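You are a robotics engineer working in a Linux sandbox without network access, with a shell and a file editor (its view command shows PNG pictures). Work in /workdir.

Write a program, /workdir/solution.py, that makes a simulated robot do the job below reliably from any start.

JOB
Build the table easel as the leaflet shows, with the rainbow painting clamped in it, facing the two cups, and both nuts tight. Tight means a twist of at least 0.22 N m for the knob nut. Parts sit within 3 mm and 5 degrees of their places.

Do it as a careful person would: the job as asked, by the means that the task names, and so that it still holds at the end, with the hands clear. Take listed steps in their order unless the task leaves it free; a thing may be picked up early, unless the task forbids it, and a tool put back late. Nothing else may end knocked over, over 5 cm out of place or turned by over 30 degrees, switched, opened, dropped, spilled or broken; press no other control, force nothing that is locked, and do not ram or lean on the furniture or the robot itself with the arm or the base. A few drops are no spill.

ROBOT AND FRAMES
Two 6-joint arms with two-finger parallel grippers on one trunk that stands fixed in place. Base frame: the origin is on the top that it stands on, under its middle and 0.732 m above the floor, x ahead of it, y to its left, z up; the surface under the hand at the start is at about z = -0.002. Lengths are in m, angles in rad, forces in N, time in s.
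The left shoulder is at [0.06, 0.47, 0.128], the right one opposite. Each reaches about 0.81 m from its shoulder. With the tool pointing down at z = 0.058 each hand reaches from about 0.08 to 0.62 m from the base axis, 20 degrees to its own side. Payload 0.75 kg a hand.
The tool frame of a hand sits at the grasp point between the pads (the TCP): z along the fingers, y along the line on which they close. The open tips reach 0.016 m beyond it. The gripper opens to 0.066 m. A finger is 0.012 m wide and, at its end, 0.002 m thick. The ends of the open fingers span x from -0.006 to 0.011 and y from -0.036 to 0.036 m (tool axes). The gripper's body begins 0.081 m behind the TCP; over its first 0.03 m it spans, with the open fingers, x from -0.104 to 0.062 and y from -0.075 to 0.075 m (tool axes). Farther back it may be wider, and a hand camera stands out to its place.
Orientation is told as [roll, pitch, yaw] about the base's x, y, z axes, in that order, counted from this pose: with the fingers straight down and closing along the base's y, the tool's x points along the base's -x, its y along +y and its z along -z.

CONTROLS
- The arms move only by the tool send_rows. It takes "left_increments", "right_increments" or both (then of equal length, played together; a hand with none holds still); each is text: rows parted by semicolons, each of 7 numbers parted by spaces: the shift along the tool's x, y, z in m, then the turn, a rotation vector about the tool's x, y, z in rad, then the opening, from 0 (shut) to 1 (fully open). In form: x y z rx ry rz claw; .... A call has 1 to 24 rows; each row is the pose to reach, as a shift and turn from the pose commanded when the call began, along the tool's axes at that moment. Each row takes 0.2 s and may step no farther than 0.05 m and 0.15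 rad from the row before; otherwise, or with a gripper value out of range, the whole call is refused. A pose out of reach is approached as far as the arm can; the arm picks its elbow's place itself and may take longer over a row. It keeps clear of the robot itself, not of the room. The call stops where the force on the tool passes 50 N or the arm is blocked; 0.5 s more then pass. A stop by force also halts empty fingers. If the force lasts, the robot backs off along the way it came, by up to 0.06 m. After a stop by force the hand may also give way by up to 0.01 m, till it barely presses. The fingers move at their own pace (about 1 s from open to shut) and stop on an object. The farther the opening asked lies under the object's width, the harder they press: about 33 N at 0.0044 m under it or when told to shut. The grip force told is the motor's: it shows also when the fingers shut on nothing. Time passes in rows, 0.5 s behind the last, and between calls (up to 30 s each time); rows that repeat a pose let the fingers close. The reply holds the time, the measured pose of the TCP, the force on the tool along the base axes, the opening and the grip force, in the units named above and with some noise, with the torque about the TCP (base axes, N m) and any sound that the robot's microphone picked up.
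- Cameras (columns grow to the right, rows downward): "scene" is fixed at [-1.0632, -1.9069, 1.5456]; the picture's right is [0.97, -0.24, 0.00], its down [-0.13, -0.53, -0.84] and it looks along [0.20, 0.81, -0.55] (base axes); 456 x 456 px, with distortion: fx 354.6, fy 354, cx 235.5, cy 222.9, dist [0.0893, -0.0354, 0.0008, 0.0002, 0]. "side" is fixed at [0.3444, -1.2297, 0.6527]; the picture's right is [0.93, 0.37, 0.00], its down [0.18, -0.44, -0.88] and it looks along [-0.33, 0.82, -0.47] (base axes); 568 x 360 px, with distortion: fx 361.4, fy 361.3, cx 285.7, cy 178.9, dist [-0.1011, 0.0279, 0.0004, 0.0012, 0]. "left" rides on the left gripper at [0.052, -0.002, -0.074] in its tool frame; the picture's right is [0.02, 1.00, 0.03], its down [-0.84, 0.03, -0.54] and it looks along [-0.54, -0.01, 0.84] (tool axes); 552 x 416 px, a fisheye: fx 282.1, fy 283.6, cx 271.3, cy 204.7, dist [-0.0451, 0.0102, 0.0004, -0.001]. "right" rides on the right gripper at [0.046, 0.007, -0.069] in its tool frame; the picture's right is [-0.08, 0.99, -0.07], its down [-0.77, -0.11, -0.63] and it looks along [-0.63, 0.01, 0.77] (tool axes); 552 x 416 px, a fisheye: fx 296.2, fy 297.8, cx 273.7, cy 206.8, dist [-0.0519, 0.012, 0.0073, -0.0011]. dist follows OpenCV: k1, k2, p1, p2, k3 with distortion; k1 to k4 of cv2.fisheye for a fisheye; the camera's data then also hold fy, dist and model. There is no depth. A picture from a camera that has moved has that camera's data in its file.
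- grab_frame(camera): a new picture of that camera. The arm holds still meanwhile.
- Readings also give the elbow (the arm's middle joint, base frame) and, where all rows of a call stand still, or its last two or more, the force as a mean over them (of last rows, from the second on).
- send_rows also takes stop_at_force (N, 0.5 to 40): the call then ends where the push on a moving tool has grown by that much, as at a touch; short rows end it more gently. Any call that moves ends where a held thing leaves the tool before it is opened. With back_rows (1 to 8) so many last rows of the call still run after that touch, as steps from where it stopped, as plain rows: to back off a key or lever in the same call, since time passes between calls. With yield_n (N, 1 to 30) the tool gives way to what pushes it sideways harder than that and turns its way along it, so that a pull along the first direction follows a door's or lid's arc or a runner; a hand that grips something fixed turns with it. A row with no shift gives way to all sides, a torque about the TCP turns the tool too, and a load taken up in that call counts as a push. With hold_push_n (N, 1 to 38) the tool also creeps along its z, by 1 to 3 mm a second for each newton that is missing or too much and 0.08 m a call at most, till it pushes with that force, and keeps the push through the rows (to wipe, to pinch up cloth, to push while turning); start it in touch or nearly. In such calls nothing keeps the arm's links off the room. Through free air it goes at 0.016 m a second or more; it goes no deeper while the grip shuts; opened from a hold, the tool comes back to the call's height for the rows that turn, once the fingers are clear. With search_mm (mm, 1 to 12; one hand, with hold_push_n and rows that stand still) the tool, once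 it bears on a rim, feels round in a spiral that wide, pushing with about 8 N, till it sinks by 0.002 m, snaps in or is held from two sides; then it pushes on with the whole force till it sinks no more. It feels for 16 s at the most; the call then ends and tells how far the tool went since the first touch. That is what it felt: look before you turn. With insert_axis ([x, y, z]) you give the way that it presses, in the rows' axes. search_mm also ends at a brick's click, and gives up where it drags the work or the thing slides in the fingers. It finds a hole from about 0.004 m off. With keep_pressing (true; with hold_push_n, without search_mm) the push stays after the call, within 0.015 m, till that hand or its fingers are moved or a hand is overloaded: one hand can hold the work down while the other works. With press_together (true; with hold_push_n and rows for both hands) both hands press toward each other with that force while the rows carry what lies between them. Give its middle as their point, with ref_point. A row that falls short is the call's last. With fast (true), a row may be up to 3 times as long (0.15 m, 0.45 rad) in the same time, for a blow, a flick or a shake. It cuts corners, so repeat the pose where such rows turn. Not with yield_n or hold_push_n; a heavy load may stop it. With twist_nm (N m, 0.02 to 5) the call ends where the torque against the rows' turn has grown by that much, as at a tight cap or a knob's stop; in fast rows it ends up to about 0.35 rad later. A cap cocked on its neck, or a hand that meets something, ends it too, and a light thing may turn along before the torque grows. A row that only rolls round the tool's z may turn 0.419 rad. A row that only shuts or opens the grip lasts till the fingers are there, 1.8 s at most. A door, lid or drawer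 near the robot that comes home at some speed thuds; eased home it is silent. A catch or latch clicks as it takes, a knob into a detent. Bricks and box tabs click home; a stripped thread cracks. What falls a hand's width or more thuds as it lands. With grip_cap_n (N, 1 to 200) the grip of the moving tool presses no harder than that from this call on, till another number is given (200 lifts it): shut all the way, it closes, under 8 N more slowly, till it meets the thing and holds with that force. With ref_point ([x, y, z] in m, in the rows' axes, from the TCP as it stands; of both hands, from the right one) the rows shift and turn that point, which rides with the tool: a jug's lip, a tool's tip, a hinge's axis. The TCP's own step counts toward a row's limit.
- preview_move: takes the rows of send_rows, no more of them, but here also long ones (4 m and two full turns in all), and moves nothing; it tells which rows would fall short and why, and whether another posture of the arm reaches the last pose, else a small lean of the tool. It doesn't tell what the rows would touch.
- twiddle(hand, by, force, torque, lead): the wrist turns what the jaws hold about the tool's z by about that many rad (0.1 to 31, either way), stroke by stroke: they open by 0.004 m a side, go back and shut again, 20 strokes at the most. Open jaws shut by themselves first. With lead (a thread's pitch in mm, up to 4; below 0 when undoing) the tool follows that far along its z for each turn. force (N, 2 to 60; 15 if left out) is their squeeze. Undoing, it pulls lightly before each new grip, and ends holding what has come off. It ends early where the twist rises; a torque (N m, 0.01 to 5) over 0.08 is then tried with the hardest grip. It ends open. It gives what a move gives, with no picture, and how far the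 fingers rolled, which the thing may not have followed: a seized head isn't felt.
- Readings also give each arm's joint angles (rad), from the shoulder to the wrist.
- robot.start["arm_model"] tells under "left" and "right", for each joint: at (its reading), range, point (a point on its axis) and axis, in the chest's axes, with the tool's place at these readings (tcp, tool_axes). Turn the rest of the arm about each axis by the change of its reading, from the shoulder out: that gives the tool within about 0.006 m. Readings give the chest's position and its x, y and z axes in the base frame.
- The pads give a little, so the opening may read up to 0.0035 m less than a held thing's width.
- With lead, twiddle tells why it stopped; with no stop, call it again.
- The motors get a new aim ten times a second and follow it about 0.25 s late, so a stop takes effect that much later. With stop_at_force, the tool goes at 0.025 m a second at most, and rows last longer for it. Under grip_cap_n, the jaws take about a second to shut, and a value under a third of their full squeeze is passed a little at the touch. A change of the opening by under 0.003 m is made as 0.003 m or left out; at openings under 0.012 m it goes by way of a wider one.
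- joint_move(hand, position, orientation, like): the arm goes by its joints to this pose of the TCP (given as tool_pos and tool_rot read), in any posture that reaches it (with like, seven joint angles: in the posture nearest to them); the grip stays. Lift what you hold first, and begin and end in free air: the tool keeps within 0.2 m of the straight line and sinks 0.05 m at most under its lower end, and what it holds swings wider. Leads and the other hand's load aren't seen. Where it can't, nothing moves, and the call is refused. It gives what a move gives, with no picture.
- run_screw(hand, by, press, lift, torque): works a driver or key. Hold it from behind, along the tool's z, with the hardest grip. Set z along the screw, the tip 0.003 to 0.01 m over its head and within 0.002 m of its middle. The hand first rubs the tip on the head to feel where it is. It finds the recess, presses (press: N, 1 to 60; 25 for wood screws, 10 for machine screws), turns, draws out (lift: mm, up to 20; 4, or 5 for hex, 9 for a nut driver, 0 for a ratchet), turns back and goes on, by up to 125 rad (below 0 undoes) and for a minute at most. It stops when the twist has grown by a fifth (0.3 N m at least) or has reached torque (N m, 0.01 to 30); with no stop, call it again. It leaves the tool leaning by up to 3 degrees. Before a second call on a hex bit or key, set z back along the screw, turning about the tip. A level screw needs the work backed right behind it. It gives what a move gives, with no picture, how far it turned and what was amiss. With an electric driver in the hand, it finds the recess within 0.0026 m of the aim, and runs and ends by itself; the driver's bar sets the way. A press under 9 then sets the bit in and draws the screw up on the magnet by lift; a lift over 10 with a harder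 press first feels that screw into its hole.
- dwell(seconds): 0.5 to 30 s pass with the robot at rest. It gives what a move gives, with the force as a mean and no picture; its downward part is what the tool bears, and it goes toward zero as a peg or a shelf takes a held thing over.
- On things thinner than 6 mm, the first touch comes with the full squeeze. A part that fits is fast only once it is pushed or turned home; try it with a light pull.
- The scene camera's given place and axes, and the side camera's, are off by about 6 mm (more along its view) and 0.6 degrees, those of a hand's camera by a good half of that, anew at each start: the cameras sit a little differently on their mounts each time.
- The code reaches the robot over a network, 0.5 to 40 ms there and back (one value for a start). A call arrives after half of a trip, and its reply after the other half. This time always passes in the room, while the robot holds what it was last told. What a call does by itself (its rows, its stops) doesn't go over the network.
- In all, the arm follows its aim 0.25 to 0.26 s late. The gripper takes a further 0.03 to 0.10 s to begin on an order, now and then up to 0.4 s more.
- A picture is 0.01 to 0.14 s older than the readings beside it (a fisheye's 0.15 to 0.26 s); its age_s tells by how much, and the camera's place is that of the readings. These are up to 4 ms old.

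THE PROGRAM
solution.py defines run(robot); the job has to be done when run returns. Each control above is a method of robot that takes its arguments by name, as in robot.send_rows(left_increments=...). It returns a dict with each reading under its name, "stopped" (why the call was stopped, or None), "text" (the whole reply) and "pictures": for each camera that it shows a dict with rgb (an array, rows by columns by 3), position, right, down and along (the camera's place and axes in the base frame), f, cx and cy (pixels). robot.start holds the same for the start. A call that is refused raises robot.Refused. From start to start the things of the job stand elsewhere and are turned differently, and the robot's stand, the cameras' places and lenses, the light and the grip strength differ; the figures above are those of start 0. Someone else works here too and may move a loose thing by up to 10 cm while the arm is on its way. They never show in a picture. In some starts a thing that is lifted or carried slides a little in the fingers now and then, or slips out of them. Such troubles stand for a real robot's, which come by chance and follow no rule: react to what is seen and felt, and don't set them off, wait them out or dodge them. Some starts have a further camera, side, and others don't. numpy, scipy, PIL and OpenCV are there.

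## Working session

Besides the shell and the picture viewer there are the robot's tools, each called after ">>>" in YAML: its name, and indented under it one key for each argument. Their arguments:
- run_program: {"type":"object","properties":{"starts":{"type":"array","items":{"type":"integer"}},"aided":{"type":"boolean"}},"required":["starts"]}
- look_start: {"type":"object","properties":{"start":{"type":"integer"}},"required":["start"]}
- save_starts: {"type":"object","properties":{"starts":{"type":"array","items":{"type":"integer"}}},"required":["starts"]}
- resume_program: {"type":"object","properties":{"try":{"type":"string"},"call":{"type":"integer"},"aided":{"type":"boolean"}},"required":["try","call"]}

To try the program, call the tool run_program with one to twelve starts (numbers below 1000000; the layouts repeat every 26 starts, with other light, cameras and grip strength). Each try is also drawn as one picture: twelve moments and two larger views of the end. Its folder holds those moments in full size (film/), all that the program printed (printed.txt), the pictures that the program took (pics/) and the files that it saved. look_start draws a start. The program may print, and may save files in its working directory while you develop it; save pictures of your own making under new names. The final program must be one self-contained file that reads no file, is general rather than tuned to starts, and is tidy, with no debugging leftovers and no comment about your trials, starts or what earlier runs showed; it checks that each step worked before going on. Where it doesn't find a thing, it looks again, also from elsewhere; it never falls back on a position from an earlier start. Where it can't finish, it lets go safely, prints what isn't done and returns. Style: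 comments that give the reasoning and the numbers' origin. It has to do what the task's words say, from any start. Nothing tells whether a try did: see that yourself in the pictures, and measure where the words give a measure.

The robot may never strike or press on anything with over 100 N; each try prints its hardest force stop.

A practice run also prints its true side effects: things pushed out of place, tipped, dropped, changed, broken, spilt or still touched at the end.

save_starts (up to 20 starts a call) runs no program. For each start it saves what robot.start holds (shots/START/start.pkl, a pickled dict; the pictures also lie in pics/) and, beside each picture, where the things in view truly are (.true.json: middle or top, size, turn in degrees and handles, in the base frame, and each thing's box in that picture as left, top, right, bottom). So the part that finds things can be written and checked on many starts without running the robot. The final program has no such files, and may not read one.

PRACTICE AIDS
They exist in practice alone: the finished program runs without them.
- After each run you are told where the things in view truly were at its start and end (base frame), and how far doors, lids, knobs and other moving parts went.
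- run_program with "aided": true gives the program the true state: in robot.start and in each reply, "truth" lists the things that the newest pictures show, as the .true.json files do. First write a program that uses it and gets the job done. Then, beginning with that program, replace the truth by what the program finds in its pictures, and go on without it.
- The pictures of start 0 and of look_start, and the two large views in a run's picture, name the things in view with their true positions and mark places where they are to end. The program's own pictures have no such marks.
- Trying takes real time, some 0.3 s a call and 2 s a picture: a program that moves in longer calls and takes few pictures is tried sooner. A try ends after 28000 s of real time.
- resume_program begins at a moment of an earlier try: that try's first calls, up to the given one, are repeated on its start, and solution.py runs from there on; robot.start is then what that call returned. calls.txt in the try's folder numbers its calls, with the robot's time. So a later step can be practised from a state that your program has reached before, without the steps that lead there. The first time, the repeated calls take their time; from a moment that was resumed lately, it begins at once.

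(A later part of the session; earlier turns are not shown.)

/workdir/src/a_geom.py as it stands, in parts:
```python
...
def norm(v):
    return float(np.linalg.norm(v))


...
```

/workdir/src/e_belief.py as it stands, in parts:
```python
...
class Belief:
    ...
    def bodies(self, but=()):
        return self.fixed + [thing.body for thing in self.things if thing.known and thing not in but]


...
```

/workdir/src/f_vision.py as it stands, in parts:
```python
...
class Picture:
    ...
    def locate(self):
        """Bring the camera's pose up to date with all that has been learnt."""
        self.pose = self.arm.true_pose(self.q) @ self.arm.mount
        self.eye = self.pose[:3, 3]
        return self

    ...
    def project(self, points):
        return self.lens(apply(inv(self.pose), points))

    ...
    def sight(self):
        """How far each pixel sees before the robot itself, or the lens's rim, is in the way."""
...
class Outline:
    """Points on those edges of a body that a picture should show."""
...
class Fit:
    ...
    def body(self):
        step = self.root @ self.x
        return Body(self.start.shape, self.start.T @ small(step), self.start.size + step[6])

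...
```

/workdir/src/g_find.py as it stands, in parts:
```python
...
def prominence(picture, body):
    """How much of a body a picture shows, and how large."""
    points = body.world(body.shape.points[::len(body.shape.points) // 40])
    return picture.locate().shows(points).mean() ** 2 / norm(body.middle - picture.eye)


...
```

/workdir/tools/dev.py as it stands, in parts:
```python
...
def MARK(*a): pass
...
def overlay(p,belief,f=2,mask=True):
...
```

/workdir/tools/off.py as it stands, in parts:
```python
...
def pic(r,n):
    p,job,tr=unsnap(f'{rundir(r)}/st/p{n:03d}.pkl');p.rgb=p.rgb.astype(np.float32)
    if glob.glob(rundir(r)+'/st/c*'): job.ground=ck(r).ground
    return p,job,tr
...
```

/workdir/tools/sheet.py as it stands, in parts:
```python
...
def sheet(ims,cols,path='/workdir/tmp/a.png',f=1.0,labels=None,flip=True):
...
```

>>> run_program:
  starts: [0,1,2,3,4,5]
  aided: true

```text
start 0: the program ran to its end; ended at 890 s after 537 calls; force stops 0; side effects: none; picture: runs/038_start0/film.png
truly, at the start (base frame, m): easel base middle [0.195, 0.068, 0.016], turned 174.0 degrees; upright middle [0.296, 0.33, 0.021], turned -78.0 degrees; upright middle [0.365, 0.355, 0.024], turned -175.0 degrees; ledge peg middle [0.181, 0.415, 0.014], turned -175.0 degrees; ledge peg middle [0.213, 0.343, 0.014], turned -169.0 degrees; foot rail middle [0.256, -0.149, 0.006], turned 94.0 degrees; ledge middle [0.356, -0.219, 0.014], turned -99.0 degrees; rainbow painting middle [0.423, 0.325, 0.055], turned -75.0 degrees; clamp bar middle [0.397, 0.026, 0.005], turned 118.0 degrees; head rail middle [0.455, -0.362, 0.004], turned -11.0 degrees; steel cup middle [0.273, -0.281, 0.013], turned -54.0 degrees; steel cup middle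 [0.142, -0.278, 0.013], turned 0.0 degrees; knob nut middle [0.13, 0.316, 0.005], turned -62.0 degrees; knob nut middle [0.432, 0.188, 0.005], turned -137.0 degrees; peg board middle [0.216, 0.328, 0.003], turned -79.0 degrees; upright board middle [0.326, 0.349, 0.006], turned -78.0 degrees
truly, at the end (base frame, m): easel base middle [0.23, 0.006, 0.016], turned -91.0 degrees; upright middle [0.249, -0.055, 0.127], turned -91.0 degrees; upright middle [0.251, 0.066, 0.127], turned -91.0 degrees; ledge peg middle [0.18, 0.415, 0.014], turned -175.0 degrees; foot rail middle [0.25, 0.006, 0.041], turned -91.0 degrees; ledge middle [0.356, -0.219, 0.014], turned -99.0 degrees; rainbow painting middle [0.423, 0.325, 0.055], turned -75.0 degrees; clamp bar middle [0.397, 0.026, 0.005], turned 118.0 degrees; head rail middle [0.455, -0.362, 0.004], turned -11.0 degrees; steel cup middle [0.273, -0.281, 0.013], turned -54.0 degrees; steel cup middle [0.142, -0.278, 0.013], turned 0.0 degrees; knob nut middle [0.13, 0.316, 0.005], turned -62.0 degrees; knob nut middle [0.432, 0.188, 0.005], turned -137.0 degrees; peg board middle [0.216, 0.328, 0.003], turned -79.0 degrees; upright board middle [0.326, 0.349, 0.006], turned -78.0 degrees; slotted block middle [0.423, 0.325, 0.008], turned -75.0 degrees
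Setback (fit the pegs): the fingers didn't close on the peg.
Setback (fit the pegs): there is no way to move the peg.
Setback (fit the pegs): there is no way to move the peg.
Setback (fit the pegs): there is no way to move the peg.
Setback (fit the pegs): there is no way to move the peg.
Setback (fit the pegs): there is no way to move the peg.
Setback (fit the pegs): there is no way to move the peg.
Setback (fit the pegs): there is no way to move the peg.
['fit the pegs'] 537

start 1: the program ran to its end; ended at 449 s after 563 calls; force stops 0; side effects: none; picture: runs/038_start1/film.png
truly, at the start (base frame, m): easel base middle [0.353, 0.258, 0.016], turned 82.0 degrees; upright middle [0.315, 0.569, 0.024], turned 167.0 degrees; upright middle [0.38, 0.556, 0.024], turned -110.0 degrees; ledge peg middle [0.22, 0.613, 0.015], turned 176.0 degrees; ledge peg middle [0.212, 0.513, 0.015], turned 179.0 degrees; foot rail middle [0.323, -0.158, 0.007], turned 106.0 degrees; ledge middle [0.464, -0.21, 0.014], turned 164.0 degrees; rainbow painting middle [0.473, 0.512, 0.056], turned -64.0 degrees; clamp bar middle [0.403, -0.024, 0.012], turned -108.0 degrees; head rail middle [0.061, 0.221, 0.005], turned 178.0 degrees; steel cup middle [0.131, -0.053, 0.013], turned -7.0 degrees; steel cup middle [0.176, -0.137, 0.013], turned -130.0 degrees; knob nut middle [0.111, 0.595, 0.006], turned -124.0 degrees; knob nut middle [0.154, 0.336, 0.006], turned 127.0 degrees; clamp rest middle [0.423, -0.042, 0.004], turned -96.0 degrees; peg board middle [0.214, 0.525, 0.004], turned -94.0 degrees
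truly, at the end (base frame, m): easel base middle [0.253, 0.036, 0.016], turned 97.0 degrees; upright middle [0.226, 0.093, 0.128], turned -83.0 degrees; upright middle [0.24, -0.027, 0.128], turned -83.0 degrees; ledge peg middle [0.22, 0.613, 0.015], turned 176.0 degrees; ledge peg middle [0.212, 0.513, 0.015], turned 179.0 degrees; foot rail middle [0.233, 0.033, 0.042], turned 97.0 degrees; ledge middle [0.464, -0.21, 0.014], turned 164.0 degrees; rainbow painting middle [0.473, 0.512, 0.056], turned -64.0 degrees; clamp bar middle [0.403, -0.024, 0.012], turned -108.0 degrees; head rail middle [0.061, 0.221, 0.005], turned 178.0 degrees; steel cup middle [0.131, -0.053, 0.013], turned -7.0 degrees; steel cup middle [0.176, -0.137, 0.013], turned -130.0 degrees; knob nut middle [0.111, 0.595, 0.006], turned -124.0 degrees; knob nut middle [0.154, 0.336, 0.006], turned 127.0 degrees; peg board middle [0.214, 0.525, 0.004], turned -94.0 degrees; upright board middle [0.34, 0.566, 0.006], turned -101.0 degrees
Setback (fit the pegs): there is no way to move the peg.
Setback (fit the pegs): there is no way to move the peg.
Setback (fit the pegs): there is no way to move the peg.
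Setback (fit the pegs): there is no way to move the peg.
Setback (fit the pegs): there is no way to move the peg.
Setback (fit the pegs): there is no way to move the peg.
Setback (fit the pegs): there is no way to move the peg.
Setback (fit the pegs): there is no way to move the peg.
['fit the pegs'] 563

start 2: the program ran to its end; ended at 3799 s after 2030 calls; force stops 0; side effects: none; picture: runs/038_start2/film.png
truly, at the start (base frame, m): easel base middle [0.37, 0.01, 0.013], turned -99.0 degrees; upright middle [0.286, 0.279, 0.021], turned -78.0 degrees; upright middle [0.354, 0.302, 0.018], turned -79.0 degrees; ledge peg middle [0.582, -0.314, 0.01], turned 61.0 degrees; ledge peg middle [0.648, -0.35, 0.01], turned 61.0 degrees; foot rail middle [0.166, 0.189, 0.003], turned -82.0 degrees; ledge middle [0.071, -0.221, 0.011], turned -91.0 degrees; rainbow painting middle [0.463, 0.281, 0.056], turned -94.0 degrees; clamp bar middle [0.418, -0.214, 0.008], turned -94.0 degrees; head rail middle [0.248, -0.511, 0.001], turned 6.0 degrees; steel cup middle [0.16, -0.038, 0.01], turned -85.0 degrees; steel cup middle [0.316, -0.337, 0.01], turned 66.0 degrees; knob nut middle [0.544, 0.247, 0.002], turned 113.0 degrees; knob nut middle [0.213, 0.014, 0.002], turned -127.0 degrees; clamp rest middle [0.43, -0.2, 0.0], turned -95.0 degrees; peg board middle [0.654, -0.353, 0.0], turned -29.0 degrees
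truly, at the end (base frame, m): easel base middle [0.257, -0.016, 0.013], turned -88.0 degrees; upright middle [0.279, -0.079, 0.132], turned -88.0 degrees; upright middle [0.276, 0.049, 0.132], turned -88.0 degrees; ledge peg middle [0.277, 0.062, 0.073], turned 176.0 degrees; ledge peg middle [0.28, -0.092, 0.073], turned 2.0 degrees; foot rail middle [0.279, -0.015, 0.04], turned -88.0 degrees; ledge middle [0.265, -0.015, 0.097], turned -88.0 degrees; rainbow painting middle [0.257, -0.017, 0.147], turned -88.0 degrees; clamp bar middle [0.263, -0.015, 0.202], turned -88.0 degrees; head rail middle [0.276, -0.016, 0.241], turned -89.0 degrees; steel cup middle [0.198, 0.024, 0.016], turned 164.0 degrees; steel cup middle [0.2, -0.058, 0.016], turned 99.0 degrees; knob nut middle [0.275, 0.049, 0.254], turned -47.0 degrees; knob nut middle [0.278, -0.079, 0.254], turned 166.0 degrees; top block middle [0.311, -0.695, 0.005], turned -28.0 degrees; spacer block middle [0.368, -0.785, 0.011], turned -67.0 degrees
Setback (fit the painting): the painting doesn't go in.
Setback (fit the painting): the painting doesn't go in.
Setback (fit the painting): the painting doesn't go in.
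Setback (fit the nuts): the left arm can't reach that far.
Setback (fit the nuts): the right arm can't reach that far.
Setback (fit the cups): no hand finds a place to look from.
[] 2030

start 3: the program ran to its end; ended at 2929 s after 1617 calls; force stops 1, the hardest at 50 N; side effects: none; picture: runs/038_start3/film.png
truly, at the start (base frame, m): easel base middle [0.276, 0.017, 0.01], turned 73.0 degrees; upright middle [0.293, 0.35, 0.018], turned -93.0 degrees; upright middle [0.343, 0.349, 0.018], turned -94.0 degrees; ledge peg middle [0.463, -0.375, 0.008], turned 166.0 degrees; ledge peg middle [0.387, -0.357, 0.008], turned 166.0 degrees; foot rail middle [0.041, -0.143, 0.0], turned 159.0 degrees; ledge middle [0.203, 0.31, 0.008], turned -86.0 degrees; rainbow painting middle [0.424, 0.254, 0.053], turned 85.0 degrees; clamp bar middle [0.358, -0.219, 0.006], turned -105.0 degrees; head rail middle [0.365, -0.464, -0.002], turned -173.0 degrees; steel cup middle [0.002, -0.281, 0.007], turned -87.0 degrees; steel cup middle [0.132, -0.276, 0.007], turned 122.0 degrees; clamp rest middle [0.375, -0.229, -0.002], turned -93.0 degrees; peg board middle [0.386, -0.357, -0.003], turned 166.0 degrees; leaflet middle [0.545, -0.085, 0.116], turned -100.0 degrees; slotted block middle [0.424, 0.254, 0.002], turned -95.0 degrees
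truly, at the end (base frame, m): easel base middle [0.271, 0.018, 0.01], turned 97.0 degrees; upright middle [0.243, 0.078, 0.129], turned -83.0 degrees; upright middle [0.259, -0.048, 0.129], turned -82.0 degrees; ledge peg middle [0.26, -0.061, 0.07], turned 7.0 degrees; ledge peg middle [0.241, 0.091, 0.07], turned 7.0 degrees; foot rail middle [0.25, 0.015, 0.037], turned -83.0 degrees; ledge middle [0.264, 0.017, 0.094], turned 97.0 degrees; rainbow painting middle [0.272, 0.017, 0.144], turned 97.0 degrees; clamp bar middle [0.265, 0.017, 0.199], turned 97.0 degrees; head rail middle [0.253, 0.016, 0.237], turned 98.0 degrees; steel cup middle [0.335, -0.015, 0.013], turned 160.0 degrees; steel cup middle [0.325, 0.066, 0.013], turned 63.0 degrees; top block middle [0.222, -0.633, 0.001], turned -118.0 degrees; top roller middle [0.363, -0.734, 0.014], turned 42.0 degrees; drive roller middle [0.328, -0.779, 0.014], turned 53.0 degrees; roller board middle [0.341, -0.752, -0.003], turned -51.0 degrees
Setback (fit the nuts): the left arm was stopped: stopped in row 7 (left hand): the force on the tool passed its limit at 50 N (the readings are from after the stop); the commanded pose is now the measured one.
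[] 1617

start 4: the program ran to its end; ended at 845 s after 630 calls; force stops 0; side effects: none; picture: runs/038_start4/film.png
truly, at the start (base frame, m): easel base middle [0.362, 0.033, 0.014], turned -77.0 degrees; upright middle [0.306, 0.333, 0.022], turned 121.0 degrees; upright middle [0.364, 0.336, 0.022], turned -177.0 degrees; ledge peg middle [0.151, 0.37, 0.012], turned 141.0 degrees; ledge peg middle [0.098, 0.305, 0.012], turned -39.0 degrees; foot rail middle [0.363, -0.368, 0.004], turned 149.0 degrees; ledge middle [0.342, -0.207, 0.012], turned -94.0 degrees; rainbow painting middle [0.525, 0.28, 0.055], turned 106.0 degrees; clamp bar middle [0.428, -0.164, 0.01], turned -95.0 degrees; head rail middle [0.103, -0.143, 0.002], turned -155.0 degrees; steel cup middle [0.492, -0.341, 0.011], turned 40.0 degrees; steel cup middle [0.174, -0.269, 0.011], turned 176.0 degrees; knob nut middle [0.108, -0.004, 0.003], turned -44.0 degrees; knob nut middle [0.21, 0.017, 0.003], turned 14.0 degrees; clamp rest middle [0.445, -0.173, 0.002], turned -84.0 degrees; leaflet middle [0.598, -0.027, 0.129], turned -83.0 degrees
truly, at the end (base frame, m): easel base middle [0.239, 0.014, 0.014], turned -90.0 degrees; upright middle [0.261, -0.048, 0.129], turned -90.0 degrees; upright middle [0.259, 0.076, 0.129], turned -90.0 degrees; ledge peg middle [0.147, 0.361, 0.012], turned 140.0 degrees; ledge peg middle [0.259, 0.089, 0.072], turned -2.0 degrees; foot rail middle [0.26, 0.014, 0.04], turned 90.0 degrees; ledge middle [0.342, -0.207, 0.012], turned -94.0 degrees; rainbow painting middle [0.525, 0.28, 0.055], turned 106.0 degrees; clamp bar middle [0.428, -0.164, 0.01], turned -95.0 degrees; head rail middle [0.103, -0.143, 0.002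], turned -155.0 degrees; steel cup middle [0.492, -0.341, 0.011], turned 40.0 degrees; steel cup middle [0.174, -0.269, 0.011], turned 176.0 degrees; knob nut middle [0.108, -0.004, 0.003], turned -44.0 degrees; knob nut middle [0.188, 0.258, 0.003], turned 97.0 degrees; peg board middle [0.099, 0.304, 0.001], turned -130.0 degrees; upright board middle [0.331, 0.339, 0.004], turned -81.0 degrees
Setback (fit the pegs): the fingers didn't close on the peg.
Setback (fit the pegs): the fingers didn't close on the peg.
Setback (fit the pegs): a peg is nowhere to be seen.
Setback (fit the pegs): there is no way to move the peg.
Setback (fit the pegs): the left arm was stopped: out of reach.
Setback (fit the pegs): there is no way to move the peg.
Setback (fit the pegs): there is no way to move the peg.
Setback (fit the pegs): there is no way to move the peg.
['fit the pegs'] 630

start 5: the program ran to its end; ended at 2929 s after 1599 calls; force stops 0; side effects: ea cup0 is still touched; picture: runs/038_start5/film.png
truly, at the start (base frame, m): easel base middle [0.355, 0.044, 0.012], turned -79.0 degrees; upright middle [0.296, 0.399, 0.004], turned 63.0 degrees; upright middle [0.348, 0.404, 0.02], turned -8.0 degrees; ledge peg middle [0.199, 0.462, 0.01], turned -169.0 degrees; ledge peg middle [0.226, 0.377, 0.01], turned -168.0 degrees; foot rail middle [0.093, -0.16, 0.002], turned 156.0 degrees; ledge middle [0.295, -0.189, 0.01], turned -83.0 degrees; rainbow painting middle [0.495, 0.315, 0.054], turned 82.0 degrees; clamp bar middle [0.417, -0.158, 0.007], turned -81.0 degrees; head rail middle [0.468, -0.468, 0.0], turned -116.0 degrees; steel cup middle [0.283, -0.317, 0.009], turned -115.0 degrees; steel cup middle [0.22, -0.353, 0.009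], turned -113.0 degrees; knob nut middle [0.3, 0.224, 0.001], turned -90.0 degrees; knob nut middle [0.094, 0.254, 0.001], turned 113.0 degrees; clamp rest middle [0.433, -0.204, 0.0], turned -109.0 degrees; slotted block middle [0.499, 0.338, 0.004], turned -98.0 degrees
truly, at the end (base frame, m): easel base middle [0.238, 0.002, 0.012], turned -122.0 degrees; upright middle [0.222, -0.062, 0.128], turned -122.0 degrees; upright middle [0.287, 0.044, 0.128], turned -122.0 degrees; ledge peg middle [0.295, 0.055, 0.07], turned -32.0 degrees; ledge peg middle [0.215, -0.074, 0.07], turned 143.0 degrees; foot rail middle [0.255, -0.009, 0.038], turned -122.0 degrees; ledge middle [0.244, -0.002, 0.094], turned -122.0 degrees; rainbow painting middle [0.238, 0.003, 0.143], turned -122.0 degrees; clamp bar middle [0.243, -0.001, 0.196], turned -122.0 degrees; head rail middle [0.253, -0.009, 0.233], turned 58.0 degrees; steel cup middle [0.211, 0.065, 0.029], turned 86.0 degrees; steel cup middle [0.167, -0.001, 0.015], turned 156.0 degrees; knob nut middle [0.221, -0.061, 0.246], turned -159.0 degrees; knob nut middle [0.286, 0.045, 0.246], turned 144.0 degrees; clamp rest middle [0.432, -0.204, 0.0], turned -108.0 degrees; leaflet middle [0.591, 0.006, 0.123], turned -86.0 degrees
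Setback (fit the ledge): the ledge is no longer where it was.
Setback (fit the ledge): the ledge is no longer where it was.
Setback (fit the cups): no hand finds a place to look from.
Setback (fit the cups): the right arm was stopped: out of reach.
Setback (fit the cups): no hand finds a place to look from.
Setback (fit the cups): no hand finds a place to look from.
Setback (fit the cups): no hand finds a place to look from.
Setback (fit the cups): no hand finds a place to look from.
Setback (fit the cups): no hand finds a place to look from.
Setback (fit the cups): no hand finds a place to look from.
['fit the cups'] 1599
```

```bash
cd /workdir; sort -n tmp/mem.txt | tail -1; cat > tools/lq <<'EOF'
#!/bin/bash
# lq RUN from to [level] : compact log without pictures/settles
/workdir/tools/lg "$@" | grep -vE "PIC|settle|insert miss|MARK" | sed -E 's/([0-9]\.[0-9]{2})[0-9]+/\1/g; s/  +/ /g' | cut -c1-160
EOF
chmod +x tools/lq; for s in 0 1 2 3 4 5; do grep MARK runs/038_start$s/log.txt | tail -1; done; grep -h MARK runs/038_start3/log.txt | awk '{$1=$1;print}' | cut -c3-60 | awk 'NR%2==0' | tr '\n' ';'; echo; tools/lq 038_start0 300 470 | head -40
```

```text
3267
1| 537 MARK end real 884 cpu 117 clock 889.2 rss 757
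1| 563 MARK end real 547 cpu 83 clock 447.5 rss 732
1|2030 MARK end real 3094 cpu 261 clock 3799.0 rss 739
1|1617 MARK end real 2423 cpu 203 clock 2929.1 rss 745
1| 630 MARK end real 847 cpu 112 clock 843.8 rss 720
1|1599 MARK end real 2435 cpu 232 clock 2929.3 rss 754
 61 MARK bring the base within reach real 217 cpu 51 clock; 80 MARK upright real 250 cpu 59 clock 166.0 rss 596; 264 MARK fit the foot rail real 554 cpu 77 clock 506.4 rs; 343 MARK fit the pegs real 678 cpu 83 clock 641.3 rss 644; 437 MARK peg real 834 cpu 94 clock 830.0 rss 723; 492 MARK ledge real 926 cpu 99 clock 940.7 rss 745; 638 MARK painting real 1147 cpu 117 clock 1142.2 rss 745; 695 MARK clamp bar real 1208 cpu 123 clock 1253.6 rss 745; 793 MARK head rail real 1323 cpu 133 clock 1444.6 rss 745; 849 MARK nut real 1388 cpu 138 clock 1549.9 rss 745; 996 MARK nut real 1561 cpu 149 clock 1797.4 rss 745;1142 MARK nut real 1807 cpu 163 clock 2114.1 rss 745;1251 MARK fit the nuts real 2001 cpu 169 clock 2343.9 rss ;1298 MARK fit the cups real 2075 cpu 173 clock 2437.0 rss ;1451 MARK cup real 2234 cpu 186 clock 2669.8 rss 745;1616 MARK clear the hands real 2421 cpu 203 clock 2924.8 r;
 304 short [0.86 0.81 5.68]
 310 look_at foot rail 0.86 [-0.08 0.18 0.06] TRUE [-0.3 -0.4 -0.2] tilt 0
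 313 lost peg 0.56
 336 fetch peg direct inf by table 4.85 here 0.22 finish 0.25
 336 take left peg [ 4.2 0. -13. ] [-1. 0. -0.] [-0. 0. 1.]
 346 gone [-0.1 0.3 -0.7 -0.87 -2.11 -0.4 ] width 14.0
 359 fetch peg direct inf by table 4.57 here 0.34 finish 0.25
 359 take left peg [ 4.2 0. -13. ] [-1. 0. -0.] [-0. 0. 1.]
 369 gone [-1.88 -0.21 -0.98 -1.83 4.76 0.04] width 14.0
 382 fetch peg direct inf by table 4.50 here 0.36 finish 0.25
 382 take left peg [ 4.2 0. -13. ] [-1. 0. -0.] [-0. 0. 1.]
 391 gone [-0.73 -0.04 -1.88 1.97 -0.33 -2.23] width 14.0
 404 fetch peg direct 1.72 by table 4.56 here 0.35 finish 0.25
 404 take right peg [ 5.33 1.43 -13. ] [-0.93 -0.25 0.26] [-0.25 -0.07 -0.97]
 413 missing peg 0.33 True [0. 0.]
 415 gone [ 1.38 -3.99 25.81 7.46 3.12 -1.47] width 28.1
 415 TROUBLE the fingers didn't close on the peg
 421 fetch peg direct inf by table 4.92 here 0.63 finish 0.25
 421 take left peg [ 4.2 0. -13. ] [-1. 0. -0.] [-0. 0. 1.]
 432 gone [ 0.18 0.37 -1.29 -1.27 -1.64 1.11] width 14.0
 445 fetch peg direct 0.80 by table 4.86 here 0.43 finish 0.25
 445 take right peg [ 5.51 0. -13. ] [-0.97 0. 0.26] [0.26 0. 0.97]
 459 gone [-1.19 1.88 -1.94 1.62 -0.96 3.88] width 14.0
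```

```bash
cd /workdir && tools/lq 038_start0 460 520 | head -12; echo; tools/lq 038_start1 250 400 | head -6; echo; tools/lq 038_start4 250 630 | grep -v gone| head -48; tools/lg 038_start0 404 421 | grep -E "PIC|settle"
```

```text
 486 entered 13.4 of 11.6
 487 short [-0.99 1.08 2.07]
 494 look_at peg 0.89 [0.27 0.54 0.61] TRUE [ 0.4 -0.1 -0.3] tilt 87
 501 fetch peg direct inf by table inf here inf finish 0.24
 501 TROUBLE there is no way to move the peg
 507 fetch peg direct inf by table inf here inf finish 0.24
 507 TROUBLE there is no way to move the peg
 513 fetch peg direct inf by table inf here inf finish 0.24
 513 TROUBLE there is no way to move the peg
 519 fetch peg direct inf by table inf here inf finish 0.24
 519 TROUBLE there is no way to move the peg

 283 fetch peg direct inf by table inf here 0.69 finish 0.24
 283 TROUBLE there is no way to move the peg
 323 fetch peg direct inf by table inf here 0.81 finish 0.24
 323 TROUBLE there is no way to move the peg
 363 fetch peg direct inf by table inf here 0.72 finish 0.24
 363 TROUBLE there is no way to move the peg

 256 entered 39.5 of 38.9
 281 short [-0.75 0.94 7.25]
 286 look_at foot rail 0.75 [0.03 0.57 0.41] TRUE [-0.6 0. 0. ] tilt 0
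 325 fetch peg direct 1.07 by table 5.06 here 0.36 finish 0.24
 325 take left peg [ 3.64 -2.1 -13. ] [-0.87 0.5 -0. ] [-0. 0. 1.]
 334 TROUBLE the fingers didn't close on the peg
 375 fetch peg direct 1.33 by table 5.52 here 0.45 finish 0.24
 375 take left peg [ 3.9 -3.9 -13. ] [-0.68 0.68 0.26] [ 0.18 -0.18 0.97]
 383 TROUBLE the fingers didn't close on the peg
 388 lost peg 0.25
 423 fetch peg direct 1.12 by table 5.11 here 0.32 finish 0.24
 423 take left peg [ 4.78 -2.76 -13. ] [-0.84 0.48 0.26] [ 0.22 -0.13 0.97]
 458 entered 11.7 of 12.0
 459 short [-0.59 1.88 2.08]
 467 look_at peg 0.6 [-0.31 0.62 3.07] TRUE [-0.5 -1. 1. ] tilt 87
 524 TROUBLE a peg is nowhere to be seen
 527 missing nut 0.1 True [0. 0.]
 562 fetch peg direct inf by table inf here 1.55 finish 0.24
 562 TROUBLE there is no way to move the peg
 563 SAID send_rows ["left hand out of reach, approached as far as the arm can: row 1 (row 1: the arm would meet the robot's body; short by 0.00 m and 0.0 rad)"
 563 TROUBLE the left arm was stopped: out of reach
 586 fetch peg direct inf by table inf here 1.17 finish 0.24
 586 TROUBLE there is no way to move the peg
 608 fetch peg direct inf by table inf here 1.20 finish 0.24
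 608 TROUBLE there is no way to move the peg
 630 fetch peg direct inf by table inf here 2.06 finish 0.24
 630 TROUBLE there is no way to move the peg
 404 PIC 78 left
 409 PIC 79 right
 412 settle 3 1.1 1.3
 413 PIC 80 right
 414 settle 1 0.8 1.1
 421 PIC 81 left
```

```bash
cd /workdir && tools/lg 038_start0 310 314 | grep PIC; tools/lg 038_start0 500 502 | grep PIC;  tools/lg 038_start4 320 390 | grep -E "PIC|gone" | cut -c1-100| tr '\n' ' '; tools/lg 038_start1 240 283 | grep PIC | tail -1; cat > tools/mo.py <<'EOF'
"""mo.py RUN:pic[:part[:radius]] ... : overlays from several runs, cropped about a part if one is named"""
from off import *
def crop(run,n,name=None,r=80,size=450):
    p,job,tr=pic(run,int(n));p.locate();r=int(r)
    if not name: return overlay(p,job.belief,1.1,mask=False)
    part=max([q for q in job.parts if q.name.startswith(name)],key=lambda q:prominence(p,q.body)+.01/norm(q.body.middle-p.eye))
    f=size/(2*r);p.sight();p.rgb=255*(p.rgb/255)**.75;im=cv2.resize(p.rgb.astype(np.uint8),None,fx=f,fy=f,interpolation=cv2.INTER_CUBIC)
    for t in job.belief.things:
        if t.known:
            for u in Outline(p,t.body,job.belief.bodies(but=[t])).pixels: cv2.circle(im,tuple(int(round((a*f+(f-1)/2)*16)) for a in u),14,(0,255,0),-1,cv2.LINE_AA,4)
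    return cv2.getRectSubPix(im,(size,size),tuple(map(float,p.project(part.body.middle)*f)))
if __name__=='__main__':
    a=[x.split(':') for x in sys.argv[1:]];sheet([crop(*x) for x in a],min(4 if len(a[0])>2 else 3,len(a)),labels=[x[0][-2:]+':'+x[1] for x in a])
EOF
```

```text
 310 PIC 61 left
 313 PIC 62 left
 329 PIC 62 left  330 PIC 63 left  334 gone [ 1.18 -1.86  3.52 -2.66 -0.14 -7.98] width 26.6  339 PIC 64 left  378 PIC 65 left  379 PIC 66 left  383 gone [ 0.42 -1.72  4.49 -1.92 13.82 -0.31] width 25.9  388 PIC 67 left  390 PIC 68 left  246 PIC 53 left
```

```bash
cd /workdir && tools/lg 038_start0 494 502 | grep PIC; tools/py tools/mo.py 038_start0:62:peg 038_start0:79:peg:150 038_start0:80:peg:150 038_start0:96:peg:110 038_start4:63:peg:130 038_start4:64:peg 038_start4:66:peg:130 038_start4:67:peg
```

```text
 494 PIC 93 right
 497 PIC 94 left
```

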